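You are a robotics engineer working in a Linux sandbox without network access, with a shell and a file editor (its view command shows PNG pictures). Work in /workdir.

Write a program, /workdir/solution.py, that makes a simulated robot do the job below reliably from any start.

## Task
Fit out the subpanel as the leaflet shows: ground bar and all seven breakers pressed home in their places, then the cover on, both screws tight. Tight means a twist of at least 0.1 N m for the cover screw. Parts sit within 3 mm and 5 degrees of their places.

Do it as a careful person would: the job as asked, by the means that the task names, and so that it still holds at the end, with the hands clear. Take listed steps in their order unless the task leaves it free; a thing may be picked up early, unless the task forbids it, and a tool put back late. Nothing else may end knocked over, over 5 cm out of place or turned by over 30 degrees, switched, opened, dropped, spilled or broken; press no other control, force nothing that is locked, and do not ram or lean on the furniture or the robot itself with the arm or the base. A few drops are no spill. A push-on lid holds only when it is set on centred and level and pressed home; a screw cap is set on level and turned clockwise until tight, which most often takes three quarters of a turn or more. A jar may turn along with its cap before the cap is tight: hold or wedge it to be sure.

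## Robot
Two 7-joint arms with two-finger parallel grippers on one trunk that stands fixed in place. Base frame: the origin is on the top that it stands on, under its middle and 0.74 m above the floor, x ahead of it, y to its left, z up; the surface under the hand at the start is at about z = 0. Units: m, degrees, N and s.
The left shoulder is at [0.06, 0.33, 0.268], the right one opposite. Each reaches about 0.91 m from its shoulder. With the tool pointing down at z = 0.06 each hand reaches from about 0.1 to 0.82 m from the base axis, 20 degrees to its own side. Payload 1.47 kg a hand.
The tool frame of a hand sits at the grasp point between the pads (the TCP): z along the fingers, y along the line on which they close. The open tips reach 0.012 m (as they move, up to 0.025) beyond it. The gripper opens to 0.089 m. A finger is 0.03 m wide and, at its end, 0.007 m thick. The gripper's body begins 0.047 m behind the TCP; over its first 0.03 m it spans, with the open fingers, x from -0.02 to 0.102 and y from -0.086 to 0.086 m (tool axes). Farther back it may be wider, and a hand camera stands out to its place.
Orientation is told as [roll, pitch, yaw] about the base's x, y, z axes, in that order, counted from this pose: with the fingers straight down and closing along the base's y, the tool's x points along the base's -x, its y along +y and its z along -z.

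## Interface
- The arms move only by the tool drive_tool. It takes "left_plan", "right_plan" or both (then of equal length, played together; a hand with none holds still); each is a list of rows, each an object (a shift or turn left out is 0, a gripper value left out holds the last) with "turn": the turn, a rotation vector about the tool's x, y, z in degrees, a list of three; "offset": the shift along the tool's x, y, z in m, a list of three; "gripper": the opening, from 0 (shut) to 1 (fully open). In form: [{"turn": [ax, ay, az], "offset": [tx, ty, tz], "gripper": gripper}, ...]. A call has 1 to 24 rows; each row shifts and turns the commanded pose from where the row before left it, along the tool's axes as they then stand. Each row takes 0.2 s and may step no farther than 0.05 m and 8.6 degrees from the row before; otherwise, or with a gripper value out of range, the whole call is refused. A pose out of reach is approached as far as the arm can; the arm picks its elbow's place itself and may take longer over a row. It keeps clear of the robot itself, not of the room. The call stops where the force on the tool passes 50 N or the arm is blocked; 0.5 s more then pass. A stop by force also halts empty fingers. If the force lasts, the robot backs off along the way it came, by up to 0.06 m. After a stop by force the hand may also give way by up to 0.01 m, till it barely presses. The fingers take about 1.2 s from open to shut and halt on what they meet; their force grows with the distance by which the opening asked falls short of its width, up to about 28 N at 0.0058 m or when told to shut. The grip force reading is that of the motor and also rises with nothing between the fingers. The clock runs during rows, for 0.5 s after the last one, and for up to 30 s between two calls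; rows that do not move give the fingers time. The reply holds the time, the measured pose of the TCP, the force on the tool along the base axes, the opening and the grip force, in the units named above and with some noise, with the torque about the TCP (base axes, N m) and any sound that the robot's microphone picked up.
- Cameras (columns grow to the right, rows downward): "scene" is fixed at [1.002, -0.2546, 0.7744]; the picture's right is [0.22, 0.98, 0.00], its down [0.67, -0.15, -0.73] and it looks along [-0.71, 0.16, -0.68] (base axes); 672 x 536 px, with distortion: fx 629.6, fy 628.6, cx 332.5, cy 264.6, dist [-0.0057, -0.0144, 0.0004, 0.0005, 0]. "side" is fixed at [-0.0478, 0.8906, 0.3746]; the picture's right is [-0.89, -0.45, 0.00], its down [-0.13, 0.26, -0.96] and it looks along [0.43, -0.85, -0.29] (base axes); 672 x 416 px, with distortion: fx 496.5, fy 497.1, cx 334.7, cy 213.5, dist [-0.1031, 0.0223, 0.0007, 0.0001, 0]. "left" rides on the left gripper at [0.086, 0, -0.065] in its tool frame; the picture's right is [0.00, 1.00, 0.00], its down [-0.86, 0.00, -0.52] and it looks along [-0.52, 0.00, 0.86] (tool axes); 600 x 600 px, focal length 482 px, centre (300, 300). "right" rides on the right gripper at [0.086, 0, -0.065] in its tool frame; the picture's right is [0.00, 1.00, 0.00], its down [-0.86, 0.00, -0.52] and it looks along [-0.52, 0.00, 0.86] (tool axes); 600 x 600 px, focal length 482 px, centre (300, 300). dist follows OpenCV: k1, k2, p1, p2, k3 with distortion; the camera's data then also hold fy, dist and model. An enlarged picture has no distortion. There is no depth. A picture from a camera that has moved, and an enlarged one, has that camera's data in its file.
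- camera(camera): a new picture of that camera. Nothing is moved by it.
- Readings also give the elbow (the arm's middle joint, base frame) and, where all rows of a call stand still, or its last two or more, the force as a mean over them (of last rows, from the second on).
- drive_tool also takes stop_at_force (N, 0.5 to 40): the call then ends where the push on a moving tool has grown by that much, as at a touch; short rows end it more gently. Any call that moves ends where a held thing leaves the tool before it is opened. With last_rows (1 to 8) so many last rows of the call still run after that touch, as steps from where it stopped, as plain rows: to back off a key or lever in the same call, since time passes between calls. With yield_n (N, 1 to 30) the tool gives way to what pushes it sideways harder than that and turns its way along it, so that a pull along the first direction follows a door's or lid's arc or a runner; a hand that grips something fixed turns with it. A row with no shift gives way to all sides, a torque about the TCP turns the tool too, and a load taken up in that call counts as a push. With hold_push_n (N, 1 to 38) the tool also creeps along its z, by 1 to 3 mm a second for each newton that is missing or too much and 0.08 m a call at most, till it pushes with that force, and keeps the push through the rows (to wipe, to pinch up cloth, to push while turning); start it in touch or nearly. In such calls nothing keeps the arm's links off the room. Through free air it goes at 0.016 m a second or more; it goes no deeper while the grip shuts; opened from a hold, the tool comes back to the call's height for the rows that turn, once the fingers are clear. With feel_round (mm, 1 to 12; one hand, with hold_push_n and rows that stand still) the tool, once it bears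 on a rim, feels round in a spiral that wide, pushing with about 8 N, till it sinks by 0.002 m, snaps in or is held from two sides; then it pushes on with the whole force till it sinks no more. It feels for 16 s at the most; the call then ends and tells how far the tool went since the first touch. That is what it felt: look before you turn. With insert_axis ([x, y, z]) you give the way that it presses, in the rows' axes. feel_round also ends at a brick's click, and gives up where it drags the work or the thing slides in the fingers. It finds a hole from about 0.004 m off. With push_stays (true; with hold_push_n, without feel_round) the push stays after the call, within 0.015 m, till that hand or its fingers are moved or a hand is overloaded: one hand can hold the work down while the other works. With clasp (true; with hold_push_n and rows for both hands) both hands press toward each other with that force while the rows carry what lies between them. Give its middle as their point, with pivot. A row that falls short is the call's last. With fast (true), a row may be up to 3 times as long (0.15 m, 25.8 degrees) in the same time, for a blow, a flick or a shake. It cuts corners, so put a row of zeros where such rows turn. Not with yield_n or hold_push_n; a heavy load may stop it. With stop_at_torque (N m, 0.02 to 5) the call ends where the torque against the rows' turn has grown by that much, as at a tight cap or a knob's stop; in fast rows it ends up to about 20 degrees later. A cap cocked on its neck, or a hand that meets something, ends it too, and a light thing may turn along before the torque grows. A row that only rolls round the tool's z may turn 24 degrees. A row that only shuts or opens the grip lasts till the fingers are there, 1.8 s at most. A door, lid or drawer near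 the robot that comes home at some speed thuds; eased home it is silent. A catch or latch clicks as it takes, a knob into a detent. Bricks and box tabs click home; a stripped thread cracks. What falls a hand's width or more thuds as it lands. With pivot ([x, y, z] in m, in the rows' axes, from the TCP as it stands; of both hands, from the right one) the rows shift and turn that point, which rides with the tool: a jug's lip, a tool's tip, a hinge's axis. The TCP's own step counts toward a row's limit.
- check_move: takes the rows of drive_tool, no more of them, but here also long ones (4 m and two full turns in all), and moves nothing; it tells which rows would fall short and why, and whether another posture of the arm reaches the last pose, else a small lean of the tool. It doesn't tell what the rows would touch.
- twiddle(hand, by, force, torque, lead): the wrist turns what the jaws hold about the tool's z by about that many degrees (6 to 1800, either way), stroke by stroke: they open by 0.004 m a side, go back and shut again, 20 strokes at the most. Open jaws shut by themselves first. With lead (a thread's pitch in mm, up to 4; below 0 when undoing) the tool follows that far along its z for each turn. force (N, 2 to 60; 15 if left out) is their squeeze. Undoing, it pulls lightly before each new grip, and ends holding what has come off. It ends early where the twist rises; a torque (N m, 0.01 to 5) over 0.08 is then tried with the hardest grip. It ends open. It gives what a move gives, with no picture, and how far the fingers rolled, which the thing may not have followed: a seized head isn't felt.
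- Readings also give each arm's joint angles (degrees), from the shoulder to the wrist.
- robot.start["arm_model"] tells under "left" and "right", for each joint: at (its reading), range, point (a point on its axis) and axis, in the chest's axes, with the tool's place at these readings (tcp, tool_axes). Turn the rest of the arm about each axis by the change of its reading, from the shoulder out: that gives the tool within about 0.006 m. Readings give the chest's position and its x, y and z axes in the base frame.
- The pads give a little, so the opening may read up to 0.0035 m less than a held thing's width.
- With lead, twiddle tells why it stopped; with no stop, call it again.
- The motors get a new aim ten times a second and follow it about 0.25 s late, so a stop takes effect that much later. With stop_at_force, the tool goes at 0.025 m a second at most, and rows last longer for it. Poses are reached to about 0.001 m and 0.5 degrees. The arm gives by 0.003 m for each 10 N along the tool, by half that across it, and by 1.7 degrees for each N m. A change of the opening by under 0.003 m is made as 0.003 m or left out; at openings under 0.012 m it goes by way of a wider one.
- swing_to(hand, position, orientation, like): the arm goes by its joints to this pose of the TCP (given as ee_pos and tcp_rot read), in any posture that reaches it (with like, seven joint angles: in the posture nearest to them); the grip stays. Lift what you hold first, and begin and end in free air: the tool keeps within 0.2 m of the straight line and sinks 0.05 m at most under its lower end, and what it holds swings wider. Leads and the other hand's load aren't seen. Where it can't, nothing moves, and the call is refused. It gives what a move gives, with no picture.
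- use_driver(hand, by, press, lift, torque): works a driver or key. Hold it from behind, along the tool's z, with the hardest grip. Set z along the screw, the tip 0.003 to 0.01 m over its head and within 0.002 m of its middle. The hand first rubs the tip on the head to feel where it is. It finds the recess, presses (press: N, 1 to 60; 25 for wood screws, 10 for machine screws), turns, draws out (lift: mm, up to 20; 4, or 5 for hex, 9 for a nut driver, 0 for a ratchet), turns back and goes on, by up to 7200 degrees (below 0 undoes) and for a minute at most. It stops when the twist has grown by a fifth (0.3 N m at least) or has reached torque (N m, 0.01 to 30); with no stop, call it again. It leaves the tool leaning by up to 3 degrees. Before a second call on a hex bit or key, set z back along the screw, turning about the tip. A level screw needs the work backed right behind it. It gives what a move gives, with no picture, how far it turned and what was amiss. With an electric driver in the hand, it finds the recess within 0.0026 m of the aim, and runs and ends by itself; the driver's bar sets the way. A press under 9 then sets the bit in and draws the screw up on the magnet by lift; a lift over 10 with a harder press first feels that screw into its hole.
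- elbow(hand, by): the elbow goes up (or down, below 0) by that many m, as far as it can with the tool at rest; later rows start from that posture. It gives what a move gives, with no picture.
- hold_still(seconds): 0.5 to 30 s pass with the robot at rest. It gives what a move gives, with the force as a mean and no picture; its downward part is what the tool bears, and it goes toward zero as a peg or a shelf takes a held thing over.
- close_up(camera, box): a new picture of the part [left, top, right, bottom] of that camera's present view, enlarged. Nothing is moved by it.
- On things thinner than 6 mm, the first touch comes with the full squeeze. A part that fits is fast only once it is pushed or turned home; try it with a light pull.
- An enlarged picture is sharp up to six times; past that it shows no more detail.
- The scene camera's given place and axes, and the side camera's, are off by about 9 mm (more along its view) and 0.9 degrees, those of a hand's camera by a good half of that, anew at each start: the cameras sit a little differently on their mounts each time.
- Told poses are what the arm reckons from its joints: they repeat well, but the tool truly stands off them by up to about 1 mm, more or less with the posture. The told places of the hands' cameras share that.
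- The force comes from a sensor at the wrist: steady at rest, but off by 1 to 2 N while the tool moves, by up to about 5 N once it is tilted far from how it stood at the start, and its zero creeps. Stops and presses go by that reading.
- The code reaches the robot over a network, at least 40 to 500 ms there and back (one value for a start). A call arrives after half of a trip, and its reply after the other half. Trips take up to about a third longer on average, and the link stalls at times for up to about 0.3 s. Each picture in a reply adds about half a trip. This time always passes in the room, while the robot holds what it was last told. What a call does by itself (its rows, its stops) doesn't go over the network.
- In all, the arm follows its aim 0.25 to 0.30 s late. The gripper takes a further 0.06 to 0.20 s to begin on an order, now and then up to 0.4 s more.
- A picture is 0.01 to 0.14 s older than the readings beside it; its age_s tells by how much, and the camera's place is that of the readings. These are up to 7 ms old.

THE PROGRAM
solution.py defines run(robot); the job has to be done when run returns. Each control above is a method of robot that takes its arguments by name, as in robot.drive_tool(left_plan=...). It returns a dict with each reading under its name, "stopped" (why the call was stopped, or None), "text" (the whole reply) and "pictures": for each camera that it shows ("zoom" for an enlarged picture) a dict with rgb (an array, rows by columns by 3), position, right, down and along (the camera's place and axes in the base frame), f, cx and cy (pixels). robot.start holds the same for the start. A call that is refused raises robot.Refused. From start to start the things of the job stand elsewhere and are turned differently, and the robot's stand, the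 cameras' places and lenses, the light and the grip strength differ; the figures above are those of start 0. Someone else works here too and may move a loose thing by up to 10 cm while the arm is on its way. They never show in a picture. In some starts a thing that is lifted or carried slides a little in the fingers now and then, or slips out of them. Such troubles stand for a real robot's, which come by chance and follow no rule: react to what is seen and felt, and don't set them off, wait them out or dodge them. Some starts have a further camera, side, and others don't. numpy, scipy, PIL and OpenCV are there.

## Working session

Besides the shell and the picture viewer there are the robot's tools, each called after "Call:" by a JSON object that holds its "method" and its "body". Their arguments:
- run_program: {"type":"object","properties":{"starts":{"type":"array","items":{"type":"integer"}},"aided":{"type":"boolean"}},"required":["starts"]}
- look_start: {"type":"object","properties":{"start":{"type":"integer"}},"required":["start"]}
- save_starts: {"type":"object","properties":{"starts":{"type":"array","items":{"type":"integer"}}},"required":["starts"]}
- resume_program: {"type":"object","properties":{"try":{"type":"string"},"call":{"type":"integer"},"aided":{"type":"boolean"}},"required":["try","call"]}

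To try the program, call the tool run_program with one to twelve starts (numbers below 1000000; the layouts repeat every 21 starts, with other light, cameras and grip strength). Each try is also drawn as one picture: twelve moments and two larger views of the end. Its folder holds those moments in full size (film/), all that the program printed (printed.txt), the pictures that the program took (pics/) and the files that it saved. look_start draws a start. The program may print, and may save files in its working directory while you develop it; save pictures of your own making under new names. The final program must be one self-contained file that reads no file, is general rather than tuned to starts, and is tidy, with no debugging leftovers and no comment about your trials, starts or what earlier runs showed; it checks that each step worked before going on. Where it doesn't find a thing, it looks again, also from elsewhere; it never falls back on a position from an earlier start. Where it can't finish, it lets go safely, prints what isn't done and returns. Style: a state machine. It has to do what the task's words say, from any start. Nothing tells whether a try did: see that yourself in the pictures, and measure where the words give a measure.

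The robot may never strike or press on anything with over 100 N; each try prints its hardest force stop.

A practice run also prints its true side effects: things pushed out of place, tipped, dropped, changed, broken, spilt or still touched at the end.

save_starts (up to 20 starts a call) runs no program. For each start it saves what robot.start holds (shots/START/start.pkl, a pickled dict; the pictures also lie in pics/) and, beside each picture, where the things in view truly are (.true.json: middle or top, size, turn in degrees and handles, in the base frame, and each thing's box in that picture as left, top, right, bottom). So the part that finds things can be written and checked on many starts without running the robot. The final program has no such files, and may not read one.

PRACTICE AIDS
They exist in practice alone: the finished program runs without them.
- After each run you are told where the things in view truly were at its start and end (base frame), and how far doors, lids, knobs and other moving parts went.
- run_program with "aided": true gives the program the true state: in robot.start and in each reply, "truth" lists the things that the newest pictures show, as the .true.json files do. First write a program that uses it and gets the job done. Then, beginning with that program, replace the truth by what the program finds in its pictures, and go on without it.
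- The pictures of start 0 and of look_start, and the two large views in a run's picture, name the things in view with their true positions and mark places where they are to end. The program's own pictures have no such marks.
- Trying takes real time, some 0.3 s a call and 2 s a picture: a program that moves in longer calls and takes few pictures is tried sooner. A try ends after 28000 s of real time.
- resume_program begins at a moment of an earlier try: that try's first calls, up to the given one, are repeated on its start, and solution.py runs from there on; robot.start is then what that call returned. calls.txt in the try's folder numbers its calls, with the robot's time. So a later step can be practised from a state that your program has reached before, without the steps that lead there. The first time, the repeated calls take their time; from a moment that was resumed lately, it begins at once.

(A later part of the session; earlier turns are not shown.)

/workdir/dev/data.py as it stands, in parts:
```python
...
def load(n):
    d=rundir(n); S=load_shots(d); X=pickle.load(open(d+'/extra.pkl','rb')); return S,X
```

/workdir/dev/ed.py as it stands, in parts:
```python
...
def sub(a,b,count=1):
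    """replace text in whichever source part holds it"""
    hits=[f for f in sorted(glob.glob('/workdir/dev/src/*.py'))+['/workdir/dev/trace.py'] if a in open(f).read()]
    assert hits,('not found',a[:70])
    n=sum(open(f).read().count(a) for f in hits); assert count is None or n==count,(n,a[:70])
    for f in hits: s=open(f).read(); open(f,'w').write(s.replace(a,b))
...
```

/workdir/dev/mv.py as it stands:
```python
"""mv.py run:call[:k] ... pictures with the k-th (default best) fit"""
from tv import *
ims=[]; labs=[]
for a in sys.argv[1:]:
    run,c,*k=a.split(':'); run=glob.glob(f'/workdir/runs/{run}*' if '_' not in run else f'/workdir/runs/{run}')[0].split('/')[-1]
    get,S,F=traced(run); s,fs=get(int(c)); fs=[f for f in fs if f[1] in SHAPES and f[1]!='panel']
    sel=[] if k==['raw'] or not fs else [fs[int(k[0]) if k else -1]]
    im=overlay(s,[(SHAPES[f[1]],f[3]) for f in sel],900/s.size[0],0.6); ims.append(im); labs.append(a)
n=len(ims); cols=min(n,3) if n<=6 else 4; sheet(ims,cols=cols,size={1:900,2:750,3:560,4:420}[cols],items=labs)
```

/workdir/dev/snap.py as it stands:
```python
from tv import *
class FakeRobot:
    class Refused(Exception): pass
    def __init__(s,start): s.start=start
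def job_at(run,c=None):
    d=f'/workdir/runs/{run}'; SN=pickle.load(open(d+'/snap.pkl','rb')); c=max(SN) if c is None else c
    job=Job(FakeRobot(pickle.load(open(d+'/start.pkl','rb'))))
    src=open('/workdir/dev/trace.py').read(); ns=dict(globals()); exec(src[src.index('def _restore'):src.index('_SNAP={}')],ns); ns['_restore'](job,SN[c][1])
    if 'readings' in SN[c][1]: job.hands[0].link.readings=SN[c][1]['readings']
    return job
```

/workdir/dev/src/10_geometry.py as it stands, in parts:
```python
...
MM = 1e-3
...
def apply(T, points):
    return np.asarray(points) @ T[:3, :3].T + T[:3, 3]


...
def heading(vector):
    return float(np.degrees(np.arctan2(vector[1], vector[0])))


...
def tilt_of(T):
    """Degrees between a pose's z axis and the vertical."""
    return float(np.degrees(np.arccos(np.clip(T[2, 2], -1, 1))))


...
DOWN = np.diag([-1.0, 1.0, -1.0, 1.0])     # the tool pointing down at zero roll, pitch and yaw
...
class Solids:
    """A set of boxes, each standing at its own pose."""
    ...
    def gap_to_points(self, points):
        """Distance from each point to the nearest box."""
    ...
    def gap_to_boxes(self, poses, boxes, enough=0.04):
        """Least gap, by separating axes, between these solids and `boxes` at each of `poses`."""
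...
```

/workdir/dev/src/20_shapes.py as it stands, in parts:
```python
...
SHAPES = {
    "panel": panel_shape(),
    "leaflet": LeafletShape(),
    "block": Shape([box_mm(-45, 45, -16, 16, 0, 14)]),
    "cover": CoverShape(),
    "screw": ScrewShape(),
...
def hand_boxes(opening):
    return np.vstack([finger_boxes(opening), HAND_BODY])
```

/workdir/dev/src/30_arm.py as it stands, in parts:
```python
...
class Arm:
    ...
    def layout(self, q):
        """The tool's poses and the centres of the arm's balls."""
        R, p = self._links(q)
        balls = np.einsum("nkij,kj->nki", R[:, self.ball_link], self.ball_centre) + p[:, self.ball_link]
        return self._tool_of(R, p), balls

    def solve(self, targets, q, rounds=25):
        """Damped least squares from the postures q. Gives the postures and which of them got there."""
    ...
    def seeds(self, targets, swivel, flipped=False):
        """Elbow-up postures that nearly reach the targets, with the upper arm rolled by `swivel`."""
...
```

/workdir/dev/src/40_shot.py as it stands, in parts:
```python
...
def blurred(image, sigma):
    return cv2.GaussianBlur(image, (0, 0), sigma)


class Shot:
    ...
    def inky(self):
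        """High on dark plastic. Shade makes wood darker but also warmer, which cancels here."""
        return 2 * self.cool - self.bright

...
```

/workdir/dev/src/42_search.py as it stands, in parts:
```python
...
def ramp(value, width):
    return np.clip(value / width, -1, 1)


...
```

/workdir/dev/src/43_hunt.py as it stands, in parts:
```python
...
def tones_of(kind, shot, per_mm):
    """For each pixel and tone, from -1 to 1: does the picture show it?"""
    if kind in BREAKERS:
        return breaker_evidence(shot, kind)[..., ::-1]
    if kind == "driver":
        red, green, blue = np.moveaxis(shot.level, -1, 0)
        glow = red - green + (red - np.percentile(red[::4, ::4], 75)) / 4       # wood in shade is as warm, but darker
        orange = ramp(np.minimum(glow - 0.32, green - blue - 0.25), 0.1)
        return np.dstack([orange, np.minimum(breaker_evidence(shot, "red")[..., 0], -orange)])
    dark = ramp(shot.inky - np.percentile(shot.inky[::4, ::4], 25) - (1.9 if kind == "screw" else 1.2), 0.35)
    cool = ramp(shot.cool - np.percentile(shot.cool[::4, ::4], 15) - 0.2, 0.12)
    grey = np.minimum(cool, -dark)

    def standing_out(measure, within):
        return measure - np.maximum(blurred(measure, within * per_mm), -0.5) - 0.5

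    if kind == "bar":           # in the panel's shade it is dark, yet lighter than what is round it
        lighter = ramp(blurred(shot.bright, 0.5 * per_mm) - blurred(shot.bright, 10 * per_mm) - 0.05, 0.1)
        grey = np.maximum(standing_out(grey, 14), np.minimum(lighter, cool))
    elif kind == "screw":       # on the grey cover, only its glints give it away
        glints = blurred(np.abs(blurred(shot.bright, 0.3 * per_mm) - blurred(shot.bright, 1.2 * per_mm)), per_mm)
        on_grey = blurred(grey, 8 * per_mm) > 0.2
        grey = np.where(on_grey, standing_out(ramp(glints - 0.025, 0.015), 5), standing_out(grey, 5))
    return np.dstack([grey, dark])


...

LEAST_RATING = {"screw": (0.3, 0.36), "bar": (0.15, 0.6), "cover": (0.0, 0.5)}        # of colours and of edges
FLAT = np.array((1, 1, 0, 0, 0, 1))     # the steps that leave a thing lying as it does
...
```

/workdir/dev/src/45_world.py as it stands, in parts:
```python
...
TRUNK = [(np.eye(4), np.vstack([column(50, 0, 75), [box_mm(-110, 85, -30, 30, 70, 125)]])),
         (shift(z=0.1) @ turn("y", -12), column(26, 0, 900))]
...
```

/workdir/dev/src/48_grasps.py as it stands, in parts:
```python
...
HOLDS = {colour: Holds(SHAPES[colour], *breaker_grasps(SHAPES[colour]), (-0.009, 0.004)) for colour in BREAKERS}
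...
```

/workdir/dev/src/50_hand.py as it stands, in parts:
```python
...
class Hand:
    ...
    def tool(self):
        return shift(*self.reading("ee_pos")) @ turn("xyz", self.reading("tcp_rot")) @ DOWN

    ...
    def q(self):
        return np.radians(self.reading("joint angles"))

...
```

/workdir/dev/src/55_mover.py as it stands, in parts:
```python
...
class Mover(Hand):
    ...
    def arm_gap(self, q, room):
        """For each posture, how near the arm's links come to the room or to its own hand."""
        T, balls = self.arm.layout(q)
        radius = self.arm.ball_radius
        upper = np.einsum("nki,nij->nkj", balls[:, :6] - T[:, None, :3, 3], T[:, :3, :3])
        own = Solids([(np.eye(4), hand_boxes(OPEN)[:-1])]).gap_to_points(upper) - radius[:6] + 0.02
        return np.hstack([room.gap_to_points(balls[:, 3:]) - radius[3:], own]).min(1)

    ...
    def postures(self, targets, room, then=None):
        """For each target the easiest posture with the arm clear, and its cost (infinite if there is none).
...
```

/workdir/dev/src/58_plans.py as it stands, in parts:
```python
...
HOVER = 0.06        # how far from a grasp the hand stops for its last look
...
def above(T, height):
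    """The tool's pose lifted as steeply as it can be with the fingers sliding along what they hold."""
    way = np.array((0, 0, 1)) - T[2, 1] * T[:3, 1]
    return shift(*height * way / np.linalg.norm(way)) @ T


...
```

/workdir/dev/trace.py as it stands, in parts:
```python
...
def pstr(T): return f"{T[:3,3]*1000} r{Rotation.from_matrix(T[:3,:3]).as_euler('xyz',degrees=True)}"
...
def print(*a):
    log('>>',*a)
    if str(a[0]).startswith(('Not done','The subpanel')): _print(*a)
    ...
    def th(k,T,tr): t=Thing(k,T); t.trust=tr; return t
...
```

```bash
cd /workdir/dev; cat > z7.py <<'E'
from snap import *
for c in (660,685):
    job=job_at('042_start87',c); h=job.hands[1]; T,b=h.arm.layout(h.q[None]); print(np.degrees(h.q),pstr(h.tool),tilt_of(h.tool@DOWN),h.tool[:3,2],h.tool[:3,0])
    for name,S in (('trunk',Solids(TRUNK)),('own base',Solids([job.world.robot[3]])),('left base',Solids([job.world.robot[2]]))):
        print(name,((S.gap_to_points(b[0])-h.arm.ball_radius)*1000).round(),(S.gap_to_boxes(h.tool[None],hand_boxes(h.opening),.2)[0]*1000).round())
print((b[0]*1000).round())
E
python z7.py;  python mv.py 041_start79:897 041_start79:899:raw 042_start87:605:raw 042_start87:639:raw 042_start87:657:raw 2>&1 | tail -1; grep -c . ../runs/042_start87/calls.txt; python - <<'E'
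import pickle
S,F,_=pickle.load(open('/workdir/runs/042_start87/trace.pkl','rb')); print([(s['call'],s['hand'][0],s['zoom'],(s['tool'][:3,3]*1000).round().tolist()) for s in S if s['call']<40])
E
```

```text
[ 35.4  25.8  61.4 126.7 -23.6  58.4  25.8] [22.2 72.2 69.6] rpy[179.9  15.   87.1] 15.000325679335154 [-0.01 -0.26 -0.97] [ 0.05  0.96 -0.26]
trunk [240. 234. 238. 189. 185. 132.  85.  49.  20.  64.  54.] [  7.   2.   9.   4.  18.  18.  26.  26.  31.  34.  27.  30.  11. 101.  80.  44.]
own base [-75. -55.  43. 113. 208. 200. 215. 248. 284. 364. 358.] [200. 200. 200. 200. 200. 200. 200. 200. 200. 200. 200. 200. 200. 200. 200. 200.]
left base [541. 516. 503. 434. 402. 331. 264. 205. 148.  93. 111.] [187. 186. 187. 186. 184. 184. 182. 182. 165. 165. 161. 137. 198.  82. 103. 114.]
[ 35.2  26.3  61.7 126.5 -24.   58.6  25.1] [22.  72.8 69.4] rpy[-179.7   15.1   88.1] 15.102910534371084 [-0.01 -0.26 -0.97] [ 0.03  0.96 -0.26]
trunk [240. 234. 238. 190. 186. 133.  86.  49.  21.  64.  55.] [  8.   2.  10.   4.  18.  18.  26.  26.  33.  34.  28.  31.  12. 102.  80.  44.]
own base [-75. -55.  43. 113. 208. 201. 216. 249. 285. 365. 358.] [200. 200. 200. 200. 200. 200. 200. 200. 200. 200. 200. 200. 200. 200. 200. 200.]
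left base [541. 515. 502. 433. 401. 330. 263. 204. 147.  92. 110.] [186. 186. 186. 186. 183. 183. 181. 181. 164. 164. 160. 136. 197.  81. 102. 113.]
[[  60. -330.  268.]
 [  97. -304.  360.]
 [ 134. -278.  452.]
 [ 158. -205.  519.]
 [ 161. -123.  542.]
 [ 134.  -74.  486.]
 [ 107.  -25.  431.]
 [  81.   22.  378.]
 [  55.   69.  325.]
 [  25.  136.  307.]
 [  25.  124.  261.]]
StopIteration
842
[(2, 'l', False, [310.0, 165.0, 350.0]), (4, 'r', False, [329.0, -190.0, 349.0]), (6, 'r', False, [325.0, -95.0, 320.0]), (9, 'l', False, [520.0, -37.0, 354.0]), (12, 'r', False, [288.0, 261.0, 354.0]), (15, 'r', False, [178.0, -382.0, 354.0]), (18, 'l', False, [124.0, -6.0, 354.0]), (20, 'r', False, [506.0, -446.0, 354.0]), (22, 'l', False, [596.0, 315.0, 354.0]), (26, 'l', False, [-122.0, 356.0, 332.0]), (30, 'l', False, [332.0, -24.0, 300.0]), (32, 'l', False, [326.0, -108.0, 262.0]), (34, 'l', False, [382.0, -42.0, 234.0]), (36, 'l', False, [386.0, -13.0, 255.0]), (38, 'l', False, [449.0, -41.0, 219.0])]
```

```bash
cd /workdir/dev; cat > z8.py <<'E'
from snap import *
R=pickle.load(open('guard_rows.pkl','rb'))
def cloud(B): return np.vstack([np.stack(np.meshgrid(*[np.linspace(a,b,max(int((b-a)/.002),2)) for a,b in x.T]),-1).reshape(-1,3) for x in B])
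P=cloud(hand_boxes(.02)[:10]); out=[]
for h,T in R:
    X=apply(T,P); r=np.hypot(*X[:,:2].T)
    out.append([T[2,3]*1000]+[r[(X[:,2]>a)&(X[:,2]<=b)].min(initial=.2)*1000 for a,b in((0,.02),(.02,.04),(.04,.05),(.05,.06),(.06,.07),(.07,.08),(.08,.1),(.1,.14))])
out=np.array(out)
for z in (30,70,120): v=out[abs(out[:,0]-z)<3]; print(z,len(v),np.percentile(v[:,1:],(0,25,50,75),axis=0).round().tolist())
job=job_at('042_start87',660); h=job.hands[1]; X=apply(h.tool,cloud(hand_boxes(h.opening)[:10])); r=np.hypot(*X[:,:2].T)
print([round(r[(X[:,2]>a)&(X[:,2]<=b)].min(initial=.2)*1000) for a,b in((0,.02),(.02,.04),(.04,.05),(.05,.06),(.06,.07),(.07,.08),(.08,.1),(.1,.14))])
E
python z8.py; python mv.py 041_start79:897 042_start87:605:raw 042_start87:18:raw 042_start87:657:raw 2>&1 | tail -1
```

```text
30 83 [[47.0, 45.0, 46.0, 37.0, 27.0, 27.0, 27.0, 27.0], [53.0, 51.0, 56.0, 54.0, 51.0, 52.0, 50.0, 53.0], [56.0, 53.0, 59.0, 64.0, 64.0, 69.0, 67.0, 76.0], [61.0, 55.0, 65.0, 77.0, 84.0, 93.0, 102.0, 118.0]]
70 43 [[200.0, 59.0, 37.0, 31.0, 30.0, 33.0, 31.0, 15.0], [200.0, 200.0, 52.0, 41.0, 36.0, 38.0, 40.0, 31.0], [200.0, 200.0, 54.0, 45.0, 42.0, 45.0, 48.0, 49.0], [200.0, 200.0, 58.0, 52.0, 50.0, 51.0, 54.0, 66.0]]
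120 28 [[200.0, 200.0, 200.0, 200.0, 200.0, 200.0, 24.0, 14.0], [200.0, 200.0, 200.0, 200.0, 200.0, 200.0, 30.0, 17.0], [200.0, 200.0, 200.0, 200.0, 200.0, 200.0, 32.0, 22.0], [200.0, 200.0, 200.0, 200.0, 200.0, 200.0, 40.0, 28.0]]
[200, 200, 52, 53, 55, 58, 61, 65]
```

View /workdir/v/a.png

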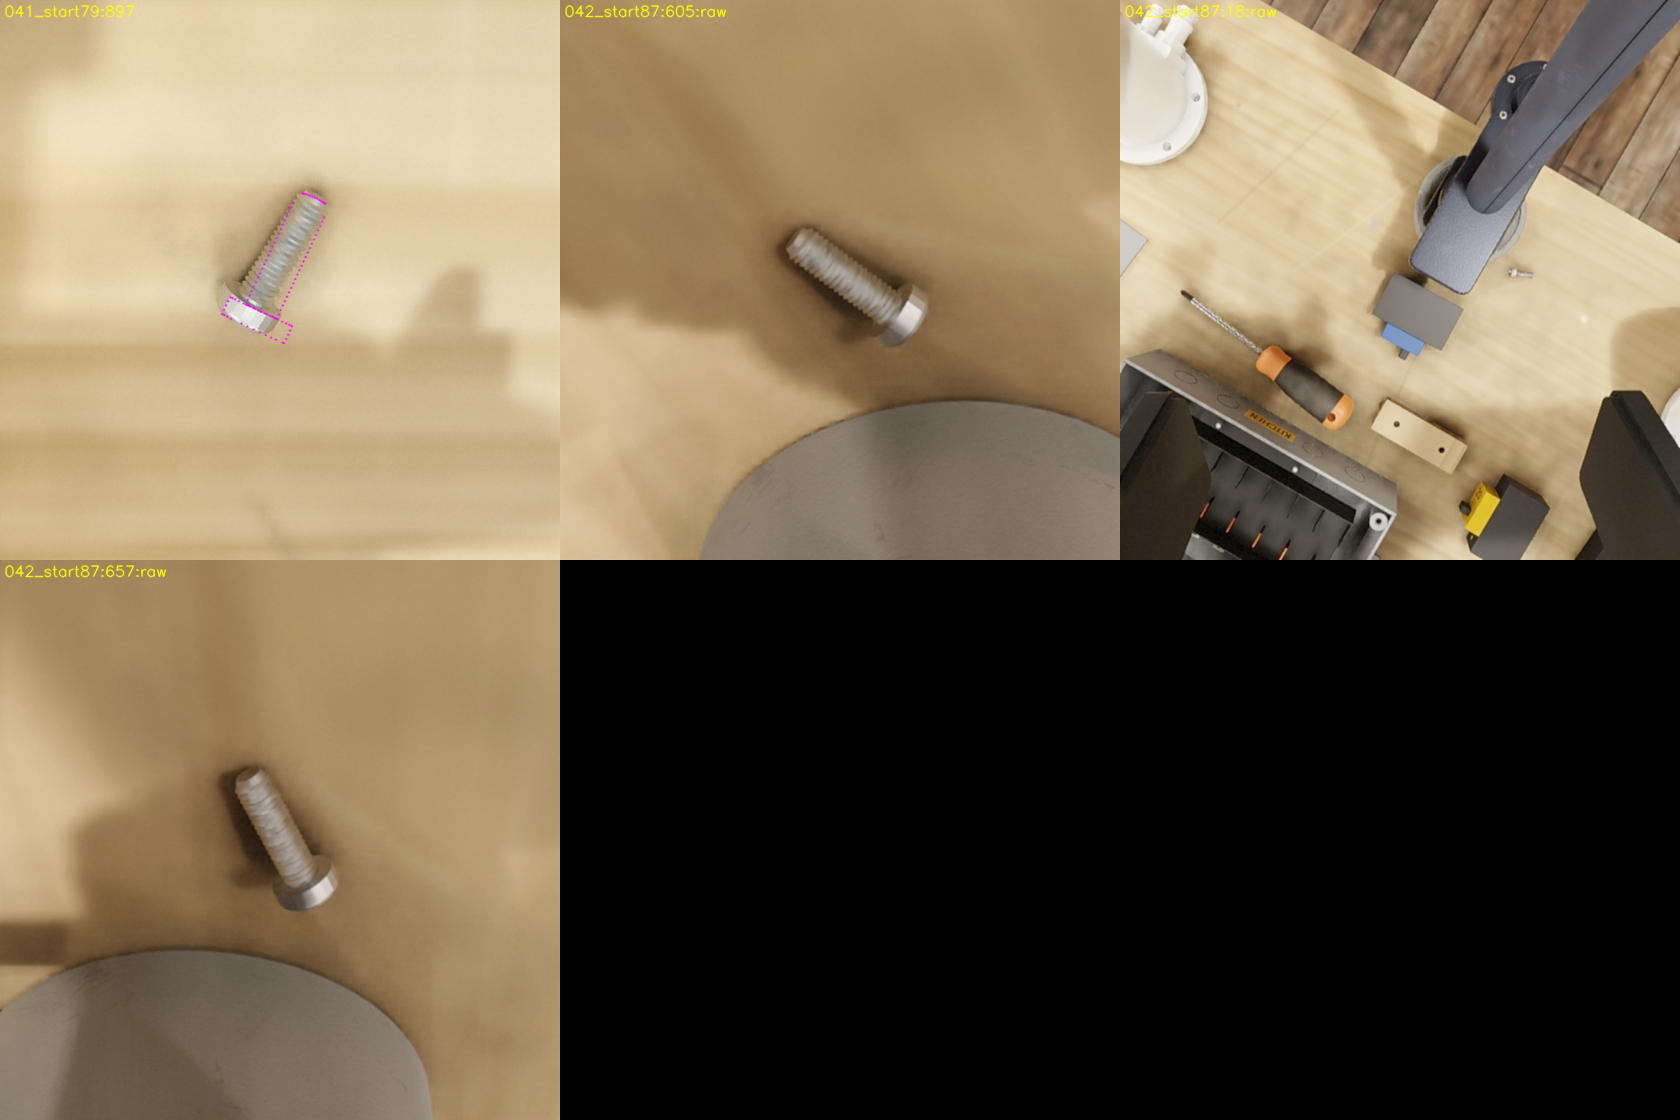

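```bash
cd /workdir/dev; cat ed.py; cat > e18.py <<'E'
from ed import *
# screw tone
sub('''    dark = ramp(shot.inky - np.percentile(shot.inky[::4, ::4], 25) - (1.9 if kind == "screw" else 1.2), 0.35)
    cool = ramp(shot.cool - np.percentile(shot.cool[::4, ::4], 15) - 0.2, 0.12)
''','''    dark_from, cool_from = (1.9, 0.14) if kind == "screw" else (1.2, 0.2)
    dark = ramp(shot.inky - np.percentile(shot.inky[::4, ::4], 25) - dark_from, 0.35)
    cool = ramp(shot.cool - np.percentile(shot.cool[::4, ::4], 15) - cool_from, 0.6 * cool_from)
''')
sub('''    elif kind == "screw":       # on the grey cover, only its glints give it away''','''    elif kind == "screw":       # its glints tell it from the grey cover, and from a speck of paint''')
sub('''        on_grey = blurred(grey, 8 * per_mm) > 0.2
        grey = np.where(on_grey, standing_out(ramp(glints - 0.025, 0.015), 5), standing_out(grey, 5))
''','''        grey = standing_out(np.minimum(grey, ramp(glints - 0.025, 0.015)), 5)
''')
sub('"screw": (0.3, 0.36)','"screw": (0.33, 0.34)')
E
python e18.py; cat > z9.py <<'E'
from snap import *
job=job_at('042_start87',618); th=job.target; print(th.middle,heading(th.T[:3,2]))
import collections
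for hand in job.hands:
    room=hand.room(floor=-.05,without=th); out=[]
    for g in HOLDS['screw'].others:
        T=th.T@g.G; lean=tilt_of(T@DOWN)
        if lean>50: continue
        way=np.array([above(T,h) for h in (1.2*MM,.01,.03,.06)]); gaps=room.gap_to_boxes(way,hand_boxes(g.opening-.007),.03); gap=gaps.min()
        if gap<-.004: continue
        q,s=hand.postures([above(T,HOVER)],hand.room(floor=0),T[None])
        qq,ok=hand.arm.solve(T[None],hand.arm.seeds(T[None],0))
        print(hand.name[0],f'w{g.width*1000:.0f} lean{lean:.0f} cam{heading(T[:3,0]):.0f} gap {gap*1000:.0f}[{gaps.min(0).argmin()}] strain {s[0]:.1f}',np.degrees(qq[0]).round(),ok,round(hand.arm_gap(qq,hand.room(floor=0))[0]*1000))
E
python z9.py
```

```text
import glob
def sub(a,b,count=1):
    """replace text in whichever source part holds it"""
    hits=[f for f in sorted(glob.glob('/workdir/dev/src/*.py'))+['/workdir/dev/trace.py'] if a in open(f).read()]
    assert hits,('not found',a[:70])
    n=sum(open(f).read().count(a) for f in hits); assert count is None or n==count,(n,a[:70])
    for f in hits: s=open(f).read(); open(f,'w').write(s.replace(a,b))
def block(start,end,new):
    """replace from start up to (not including) end"""
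    hits=[f for f in sorted(glob.glob('/workdir/dev/src/*.py')) if start in open(f).read()]; assert len(hits)==1,(hits,start)
    s=open(hits[0]).read(); assert s.count(start)==1,start; i=s.index(start); j=s.index(end,i+len(start)) if end else len(s); open(hits[0],'w').write(s[:i]+new+s[j:])
[0.02 0.08 0.  ] -66.68073256713181
l w5 lean0 cam113 gap -1[15] strain 1.5 [ 100.  -16.   -0.  174.    0.   21. -146.] [ True] 15
l w5 lean44 cam-67 gap 5[0] strain inf [ 130.  -17.  -14.  181. -112.   39.  156.] [ True] 4
l w5 lean44 cam113 gap 5[1] strain 3.6 [ 130.  -17.  -14.  181. -112.   39.  -24.] [ True] 4
l w18 lean0 cam88 gap -3[12] strain 1.6 [  98.  -15.    0.  174.    0.   21. -173.] [ True] 13
l w18 lean15 cam88 gap 1[1] strain 3.4 [  89.  -16.    1.  181.  -26.   -1. -155.] [False] 8
l w18 lean30 cam88 gap 1[1] strain inf [  97.  -12.   -2.  169. -164.    7.  -14.] [ True] 29
l w18 lean44 cam-92 gap 3[0] strain inf [ 106.  -19.   -8.  181. -165.   27.  170.] [False] -22
l w18 lean44 cam88 gap 3[1] strain inf [ 106.  -19.   -8.  181. -165.   27.  -10.] [ True] -22
l w19 lean8 cam83 gap -2[12] strain 1.8 [  99.  -17.   -0.  178.   -2.   10. -177.] [ True] 16
l w23 lean8 cam68 gap -4[12] strain 1.8 [ 99. -16.   1. 178.  10.  11. 159.] [ True] 17
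r w5 lean0 cam113 gap -1[15] strain inf [ 96.  13.   0. 139.  -0.  28. -17.] [ True] -36
r w18 lean0 cam88 gap -3[12] strain inf [ 95.  12.   0. 140.  -0.  27.   7.] [ True] -31
r w18 lean15 cam88 gap 1[1] strain 0.8 [ 94.  18.   0. 129.   2.  48.   5.] [ True] -10
r w18 lean30 cam88 gap 1[1] strain inf [ 94.  29.   0. 112.   3.  69.   4.] [ True] -33
r w19 lean8 cam83 gap -2[12] strain inf [ 95.  15.   0. 135.   3.  39.   9.] [ True] -24
r w23 lean8 cam68 gap -4[12] strain 1.1 [ 94.  14.   0. 135.   6.  38.  21.] [ True] -21
```

```bash
cd /workdir/dev; cat w10.py; cat y1.py; cat > z10.py <<'E'
from snap import *
for c in (1160,1161,724,728):
    job=job_at('042_start88',c); h=job.hands[0]; print(c,pstr(h.tool),np.degrees(h.q).round(),h.load and pstr(h.held),h.load and apply(h.held,SHAPES['driver'].middle)*1000,job.last_seen)
E
python z10.py; grep -A12 "^carry call 1160" ../runs/042_start88/log.txt | cut -c1-300
```

```text
from v6 import *
from snap import FakeRobot
import time
DR=pickle.load(open('dr.pkl','rb'))
def djob(n):
    S,X,sv,W0,area=setup(n); job=Job(FakeRobot(X['start'])); W=job.world; W.panel,W.leaflet=W0.panel,W0.leaflet
    job.fitters=[h for h in job.hands if np.linalg.norm(W.panel.middle[:2]-h.arm.shoulder[:2])<.66]
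    for s in STEPS[1:9]: W.panel.shape=W.panel.shape.joined(SHAPES[s.kind],s.seat)
    d,b=DR[n]; W.loose=[Thing('block',SHAPES['block'].resting('+z',*b[0]['centre'][:2],90))]
    th=Thing('driver',SHAPES['driver'].resting('+z',*d['centre'][:2],d['yaw']+180)); W.loose.append(th)
    job.steps=STEPS[11:]; job.handling=Handling(job.step,job.hands,job.fitters); return job,th
if __name__=='__main__':
  for n in range(21):
    job,th=djob(n); out=[]
    for h in job.hands:
        P=sorted(ways_to_pick(h,th,HOLDS['driver'].others,[],job.handling),key=lambda p:p.cost)
        out.append(f"{h.name[0]}{'*' if h in job.fitters else ' '} {len(P):3d} "+(f"{P[0].cost:4.1f} {(apply(P[0].grasp.G,(0,0,tip_reach(.032)))*1000).round()} {(th.T@P[0].grasp.G)[:3,2].round(1)}" if P else '')+f" fin {min([g.cost for g in job.handling.finals[h]],default=-1):.1f}")
    print(n,(th.middle*1000).round()[:2],' | '.join(out))
"""where and how fast loads were when they left the hand"""
from snap import *
import re
for d in sorted(glob.glob('/workdir/runs/0[24]*')):
    if not os.path.exists(d+'/log.txt') or not os.path.exists(d+'/snap.pkl'): continue
    if int(d.split('/')[-1][:3])<27: continue
    L=open(d+'/log.txt').read().split('\n'); SN=pickle.load(open(d+'/snap.pkl','rb')); st=None
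    for i,l in enumerate(L):
        if ' call ' in l and not l.startswith(' '): st=l.split()[0]
        m=re.match(r'   \[(\d+)\] (\w+) (\w+).*held thing left',l)
        if m:
            c=min([k for k in SN if k>=int(m[1])],default=None)
            if c is None or 'readings' not in SN[c][1]: continue
            s=SN[c][1]; r=s['readings']; p=np.array(r[m[3]+'_ee_pos'])*1000
            nxt=next((x for x in L[i:] if x.startswith('   close_on')),'').split()
            print(d.split('/')[-1],m[1],st,m[2][:5],m[3][0],s['target'][0],'stop',p.round(),'py',round(s['panel'][0][1,3]*1000),'next',' '.join(nxt[2:3]+nxt[5:8]))
1160 [370.2 211.8 276.5] rpy[ 96.4 -61.8 -29.3] [ -20.    9.    2.  128.   55.  114. -118.] [260.38 111.88 155.1 ] rpy[-38.78 -28.34 -82.81] [319.04 157.33 225.09] [0.47 0.88 0.01]
1161 [316.  322.3 204.8] rpy[135.4 -28.5 -18.8] [-38. -26.   0. 154.  42.  86. -85.] None None [0.22 0.25 0.05]
724 [183.  432.7 117.4] rpy[170.2  27.8  74.7] [-64. -35.   3. 167.  17.  74.   6.] [153.19 248.12  84.83] rpy[ 4.81 86.18 84.71] [171.06 348.32  91.61] [0.17 0.35 0.01]
728 [438.4 379.7 147.3] rpy[173.2  36.2  51.7] [-27.  10.   6. 120.  23.  79.  22.] None None [0.33 0.22 0.14]
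carry call 1160 t 2282 cpu 235
   [1161] swing_to left {} ['stopped (left hand): the held thing left the tool; the commanded pose is now the measured one'] F [0.9, -0.2, -1.2] z 0.2048 o 0.0248
>> Setback: the left arm was stopped on its way: stopped (left hand): the held thing left the tool; the commanded pose is now the measured one.
recover call 1161 t 2285 cpu 235
choose call 1161 t 2285 cpu 235
search call 1161 t 2285 cpu 236
   fit polish driver pic1167 share 0.76 d[-0.3  0.3  0.4] a1.1
   polish driver pics[1167, 1169, 1171] ok [0.62, 0.72, 1.89] at [372.1 158.4  11.3] tilt 87
   fit find driver pic1167 share 0.74 d[ 1.  0. -0.] a0.0
examine call 1171 t 2304 cpu 242
   fit polish driver pic1173 share 0.76 d[0.4 0.2 0.3] a0.1
   polish driver pics[1173, 1175, 1177] ok [0.83, 0.67, 3.0] at [370.9 157.7  11.7] tilt 86
   fit find driver pic1173 share 0.69 d[-0.1  0.   0. ] a0.1
```

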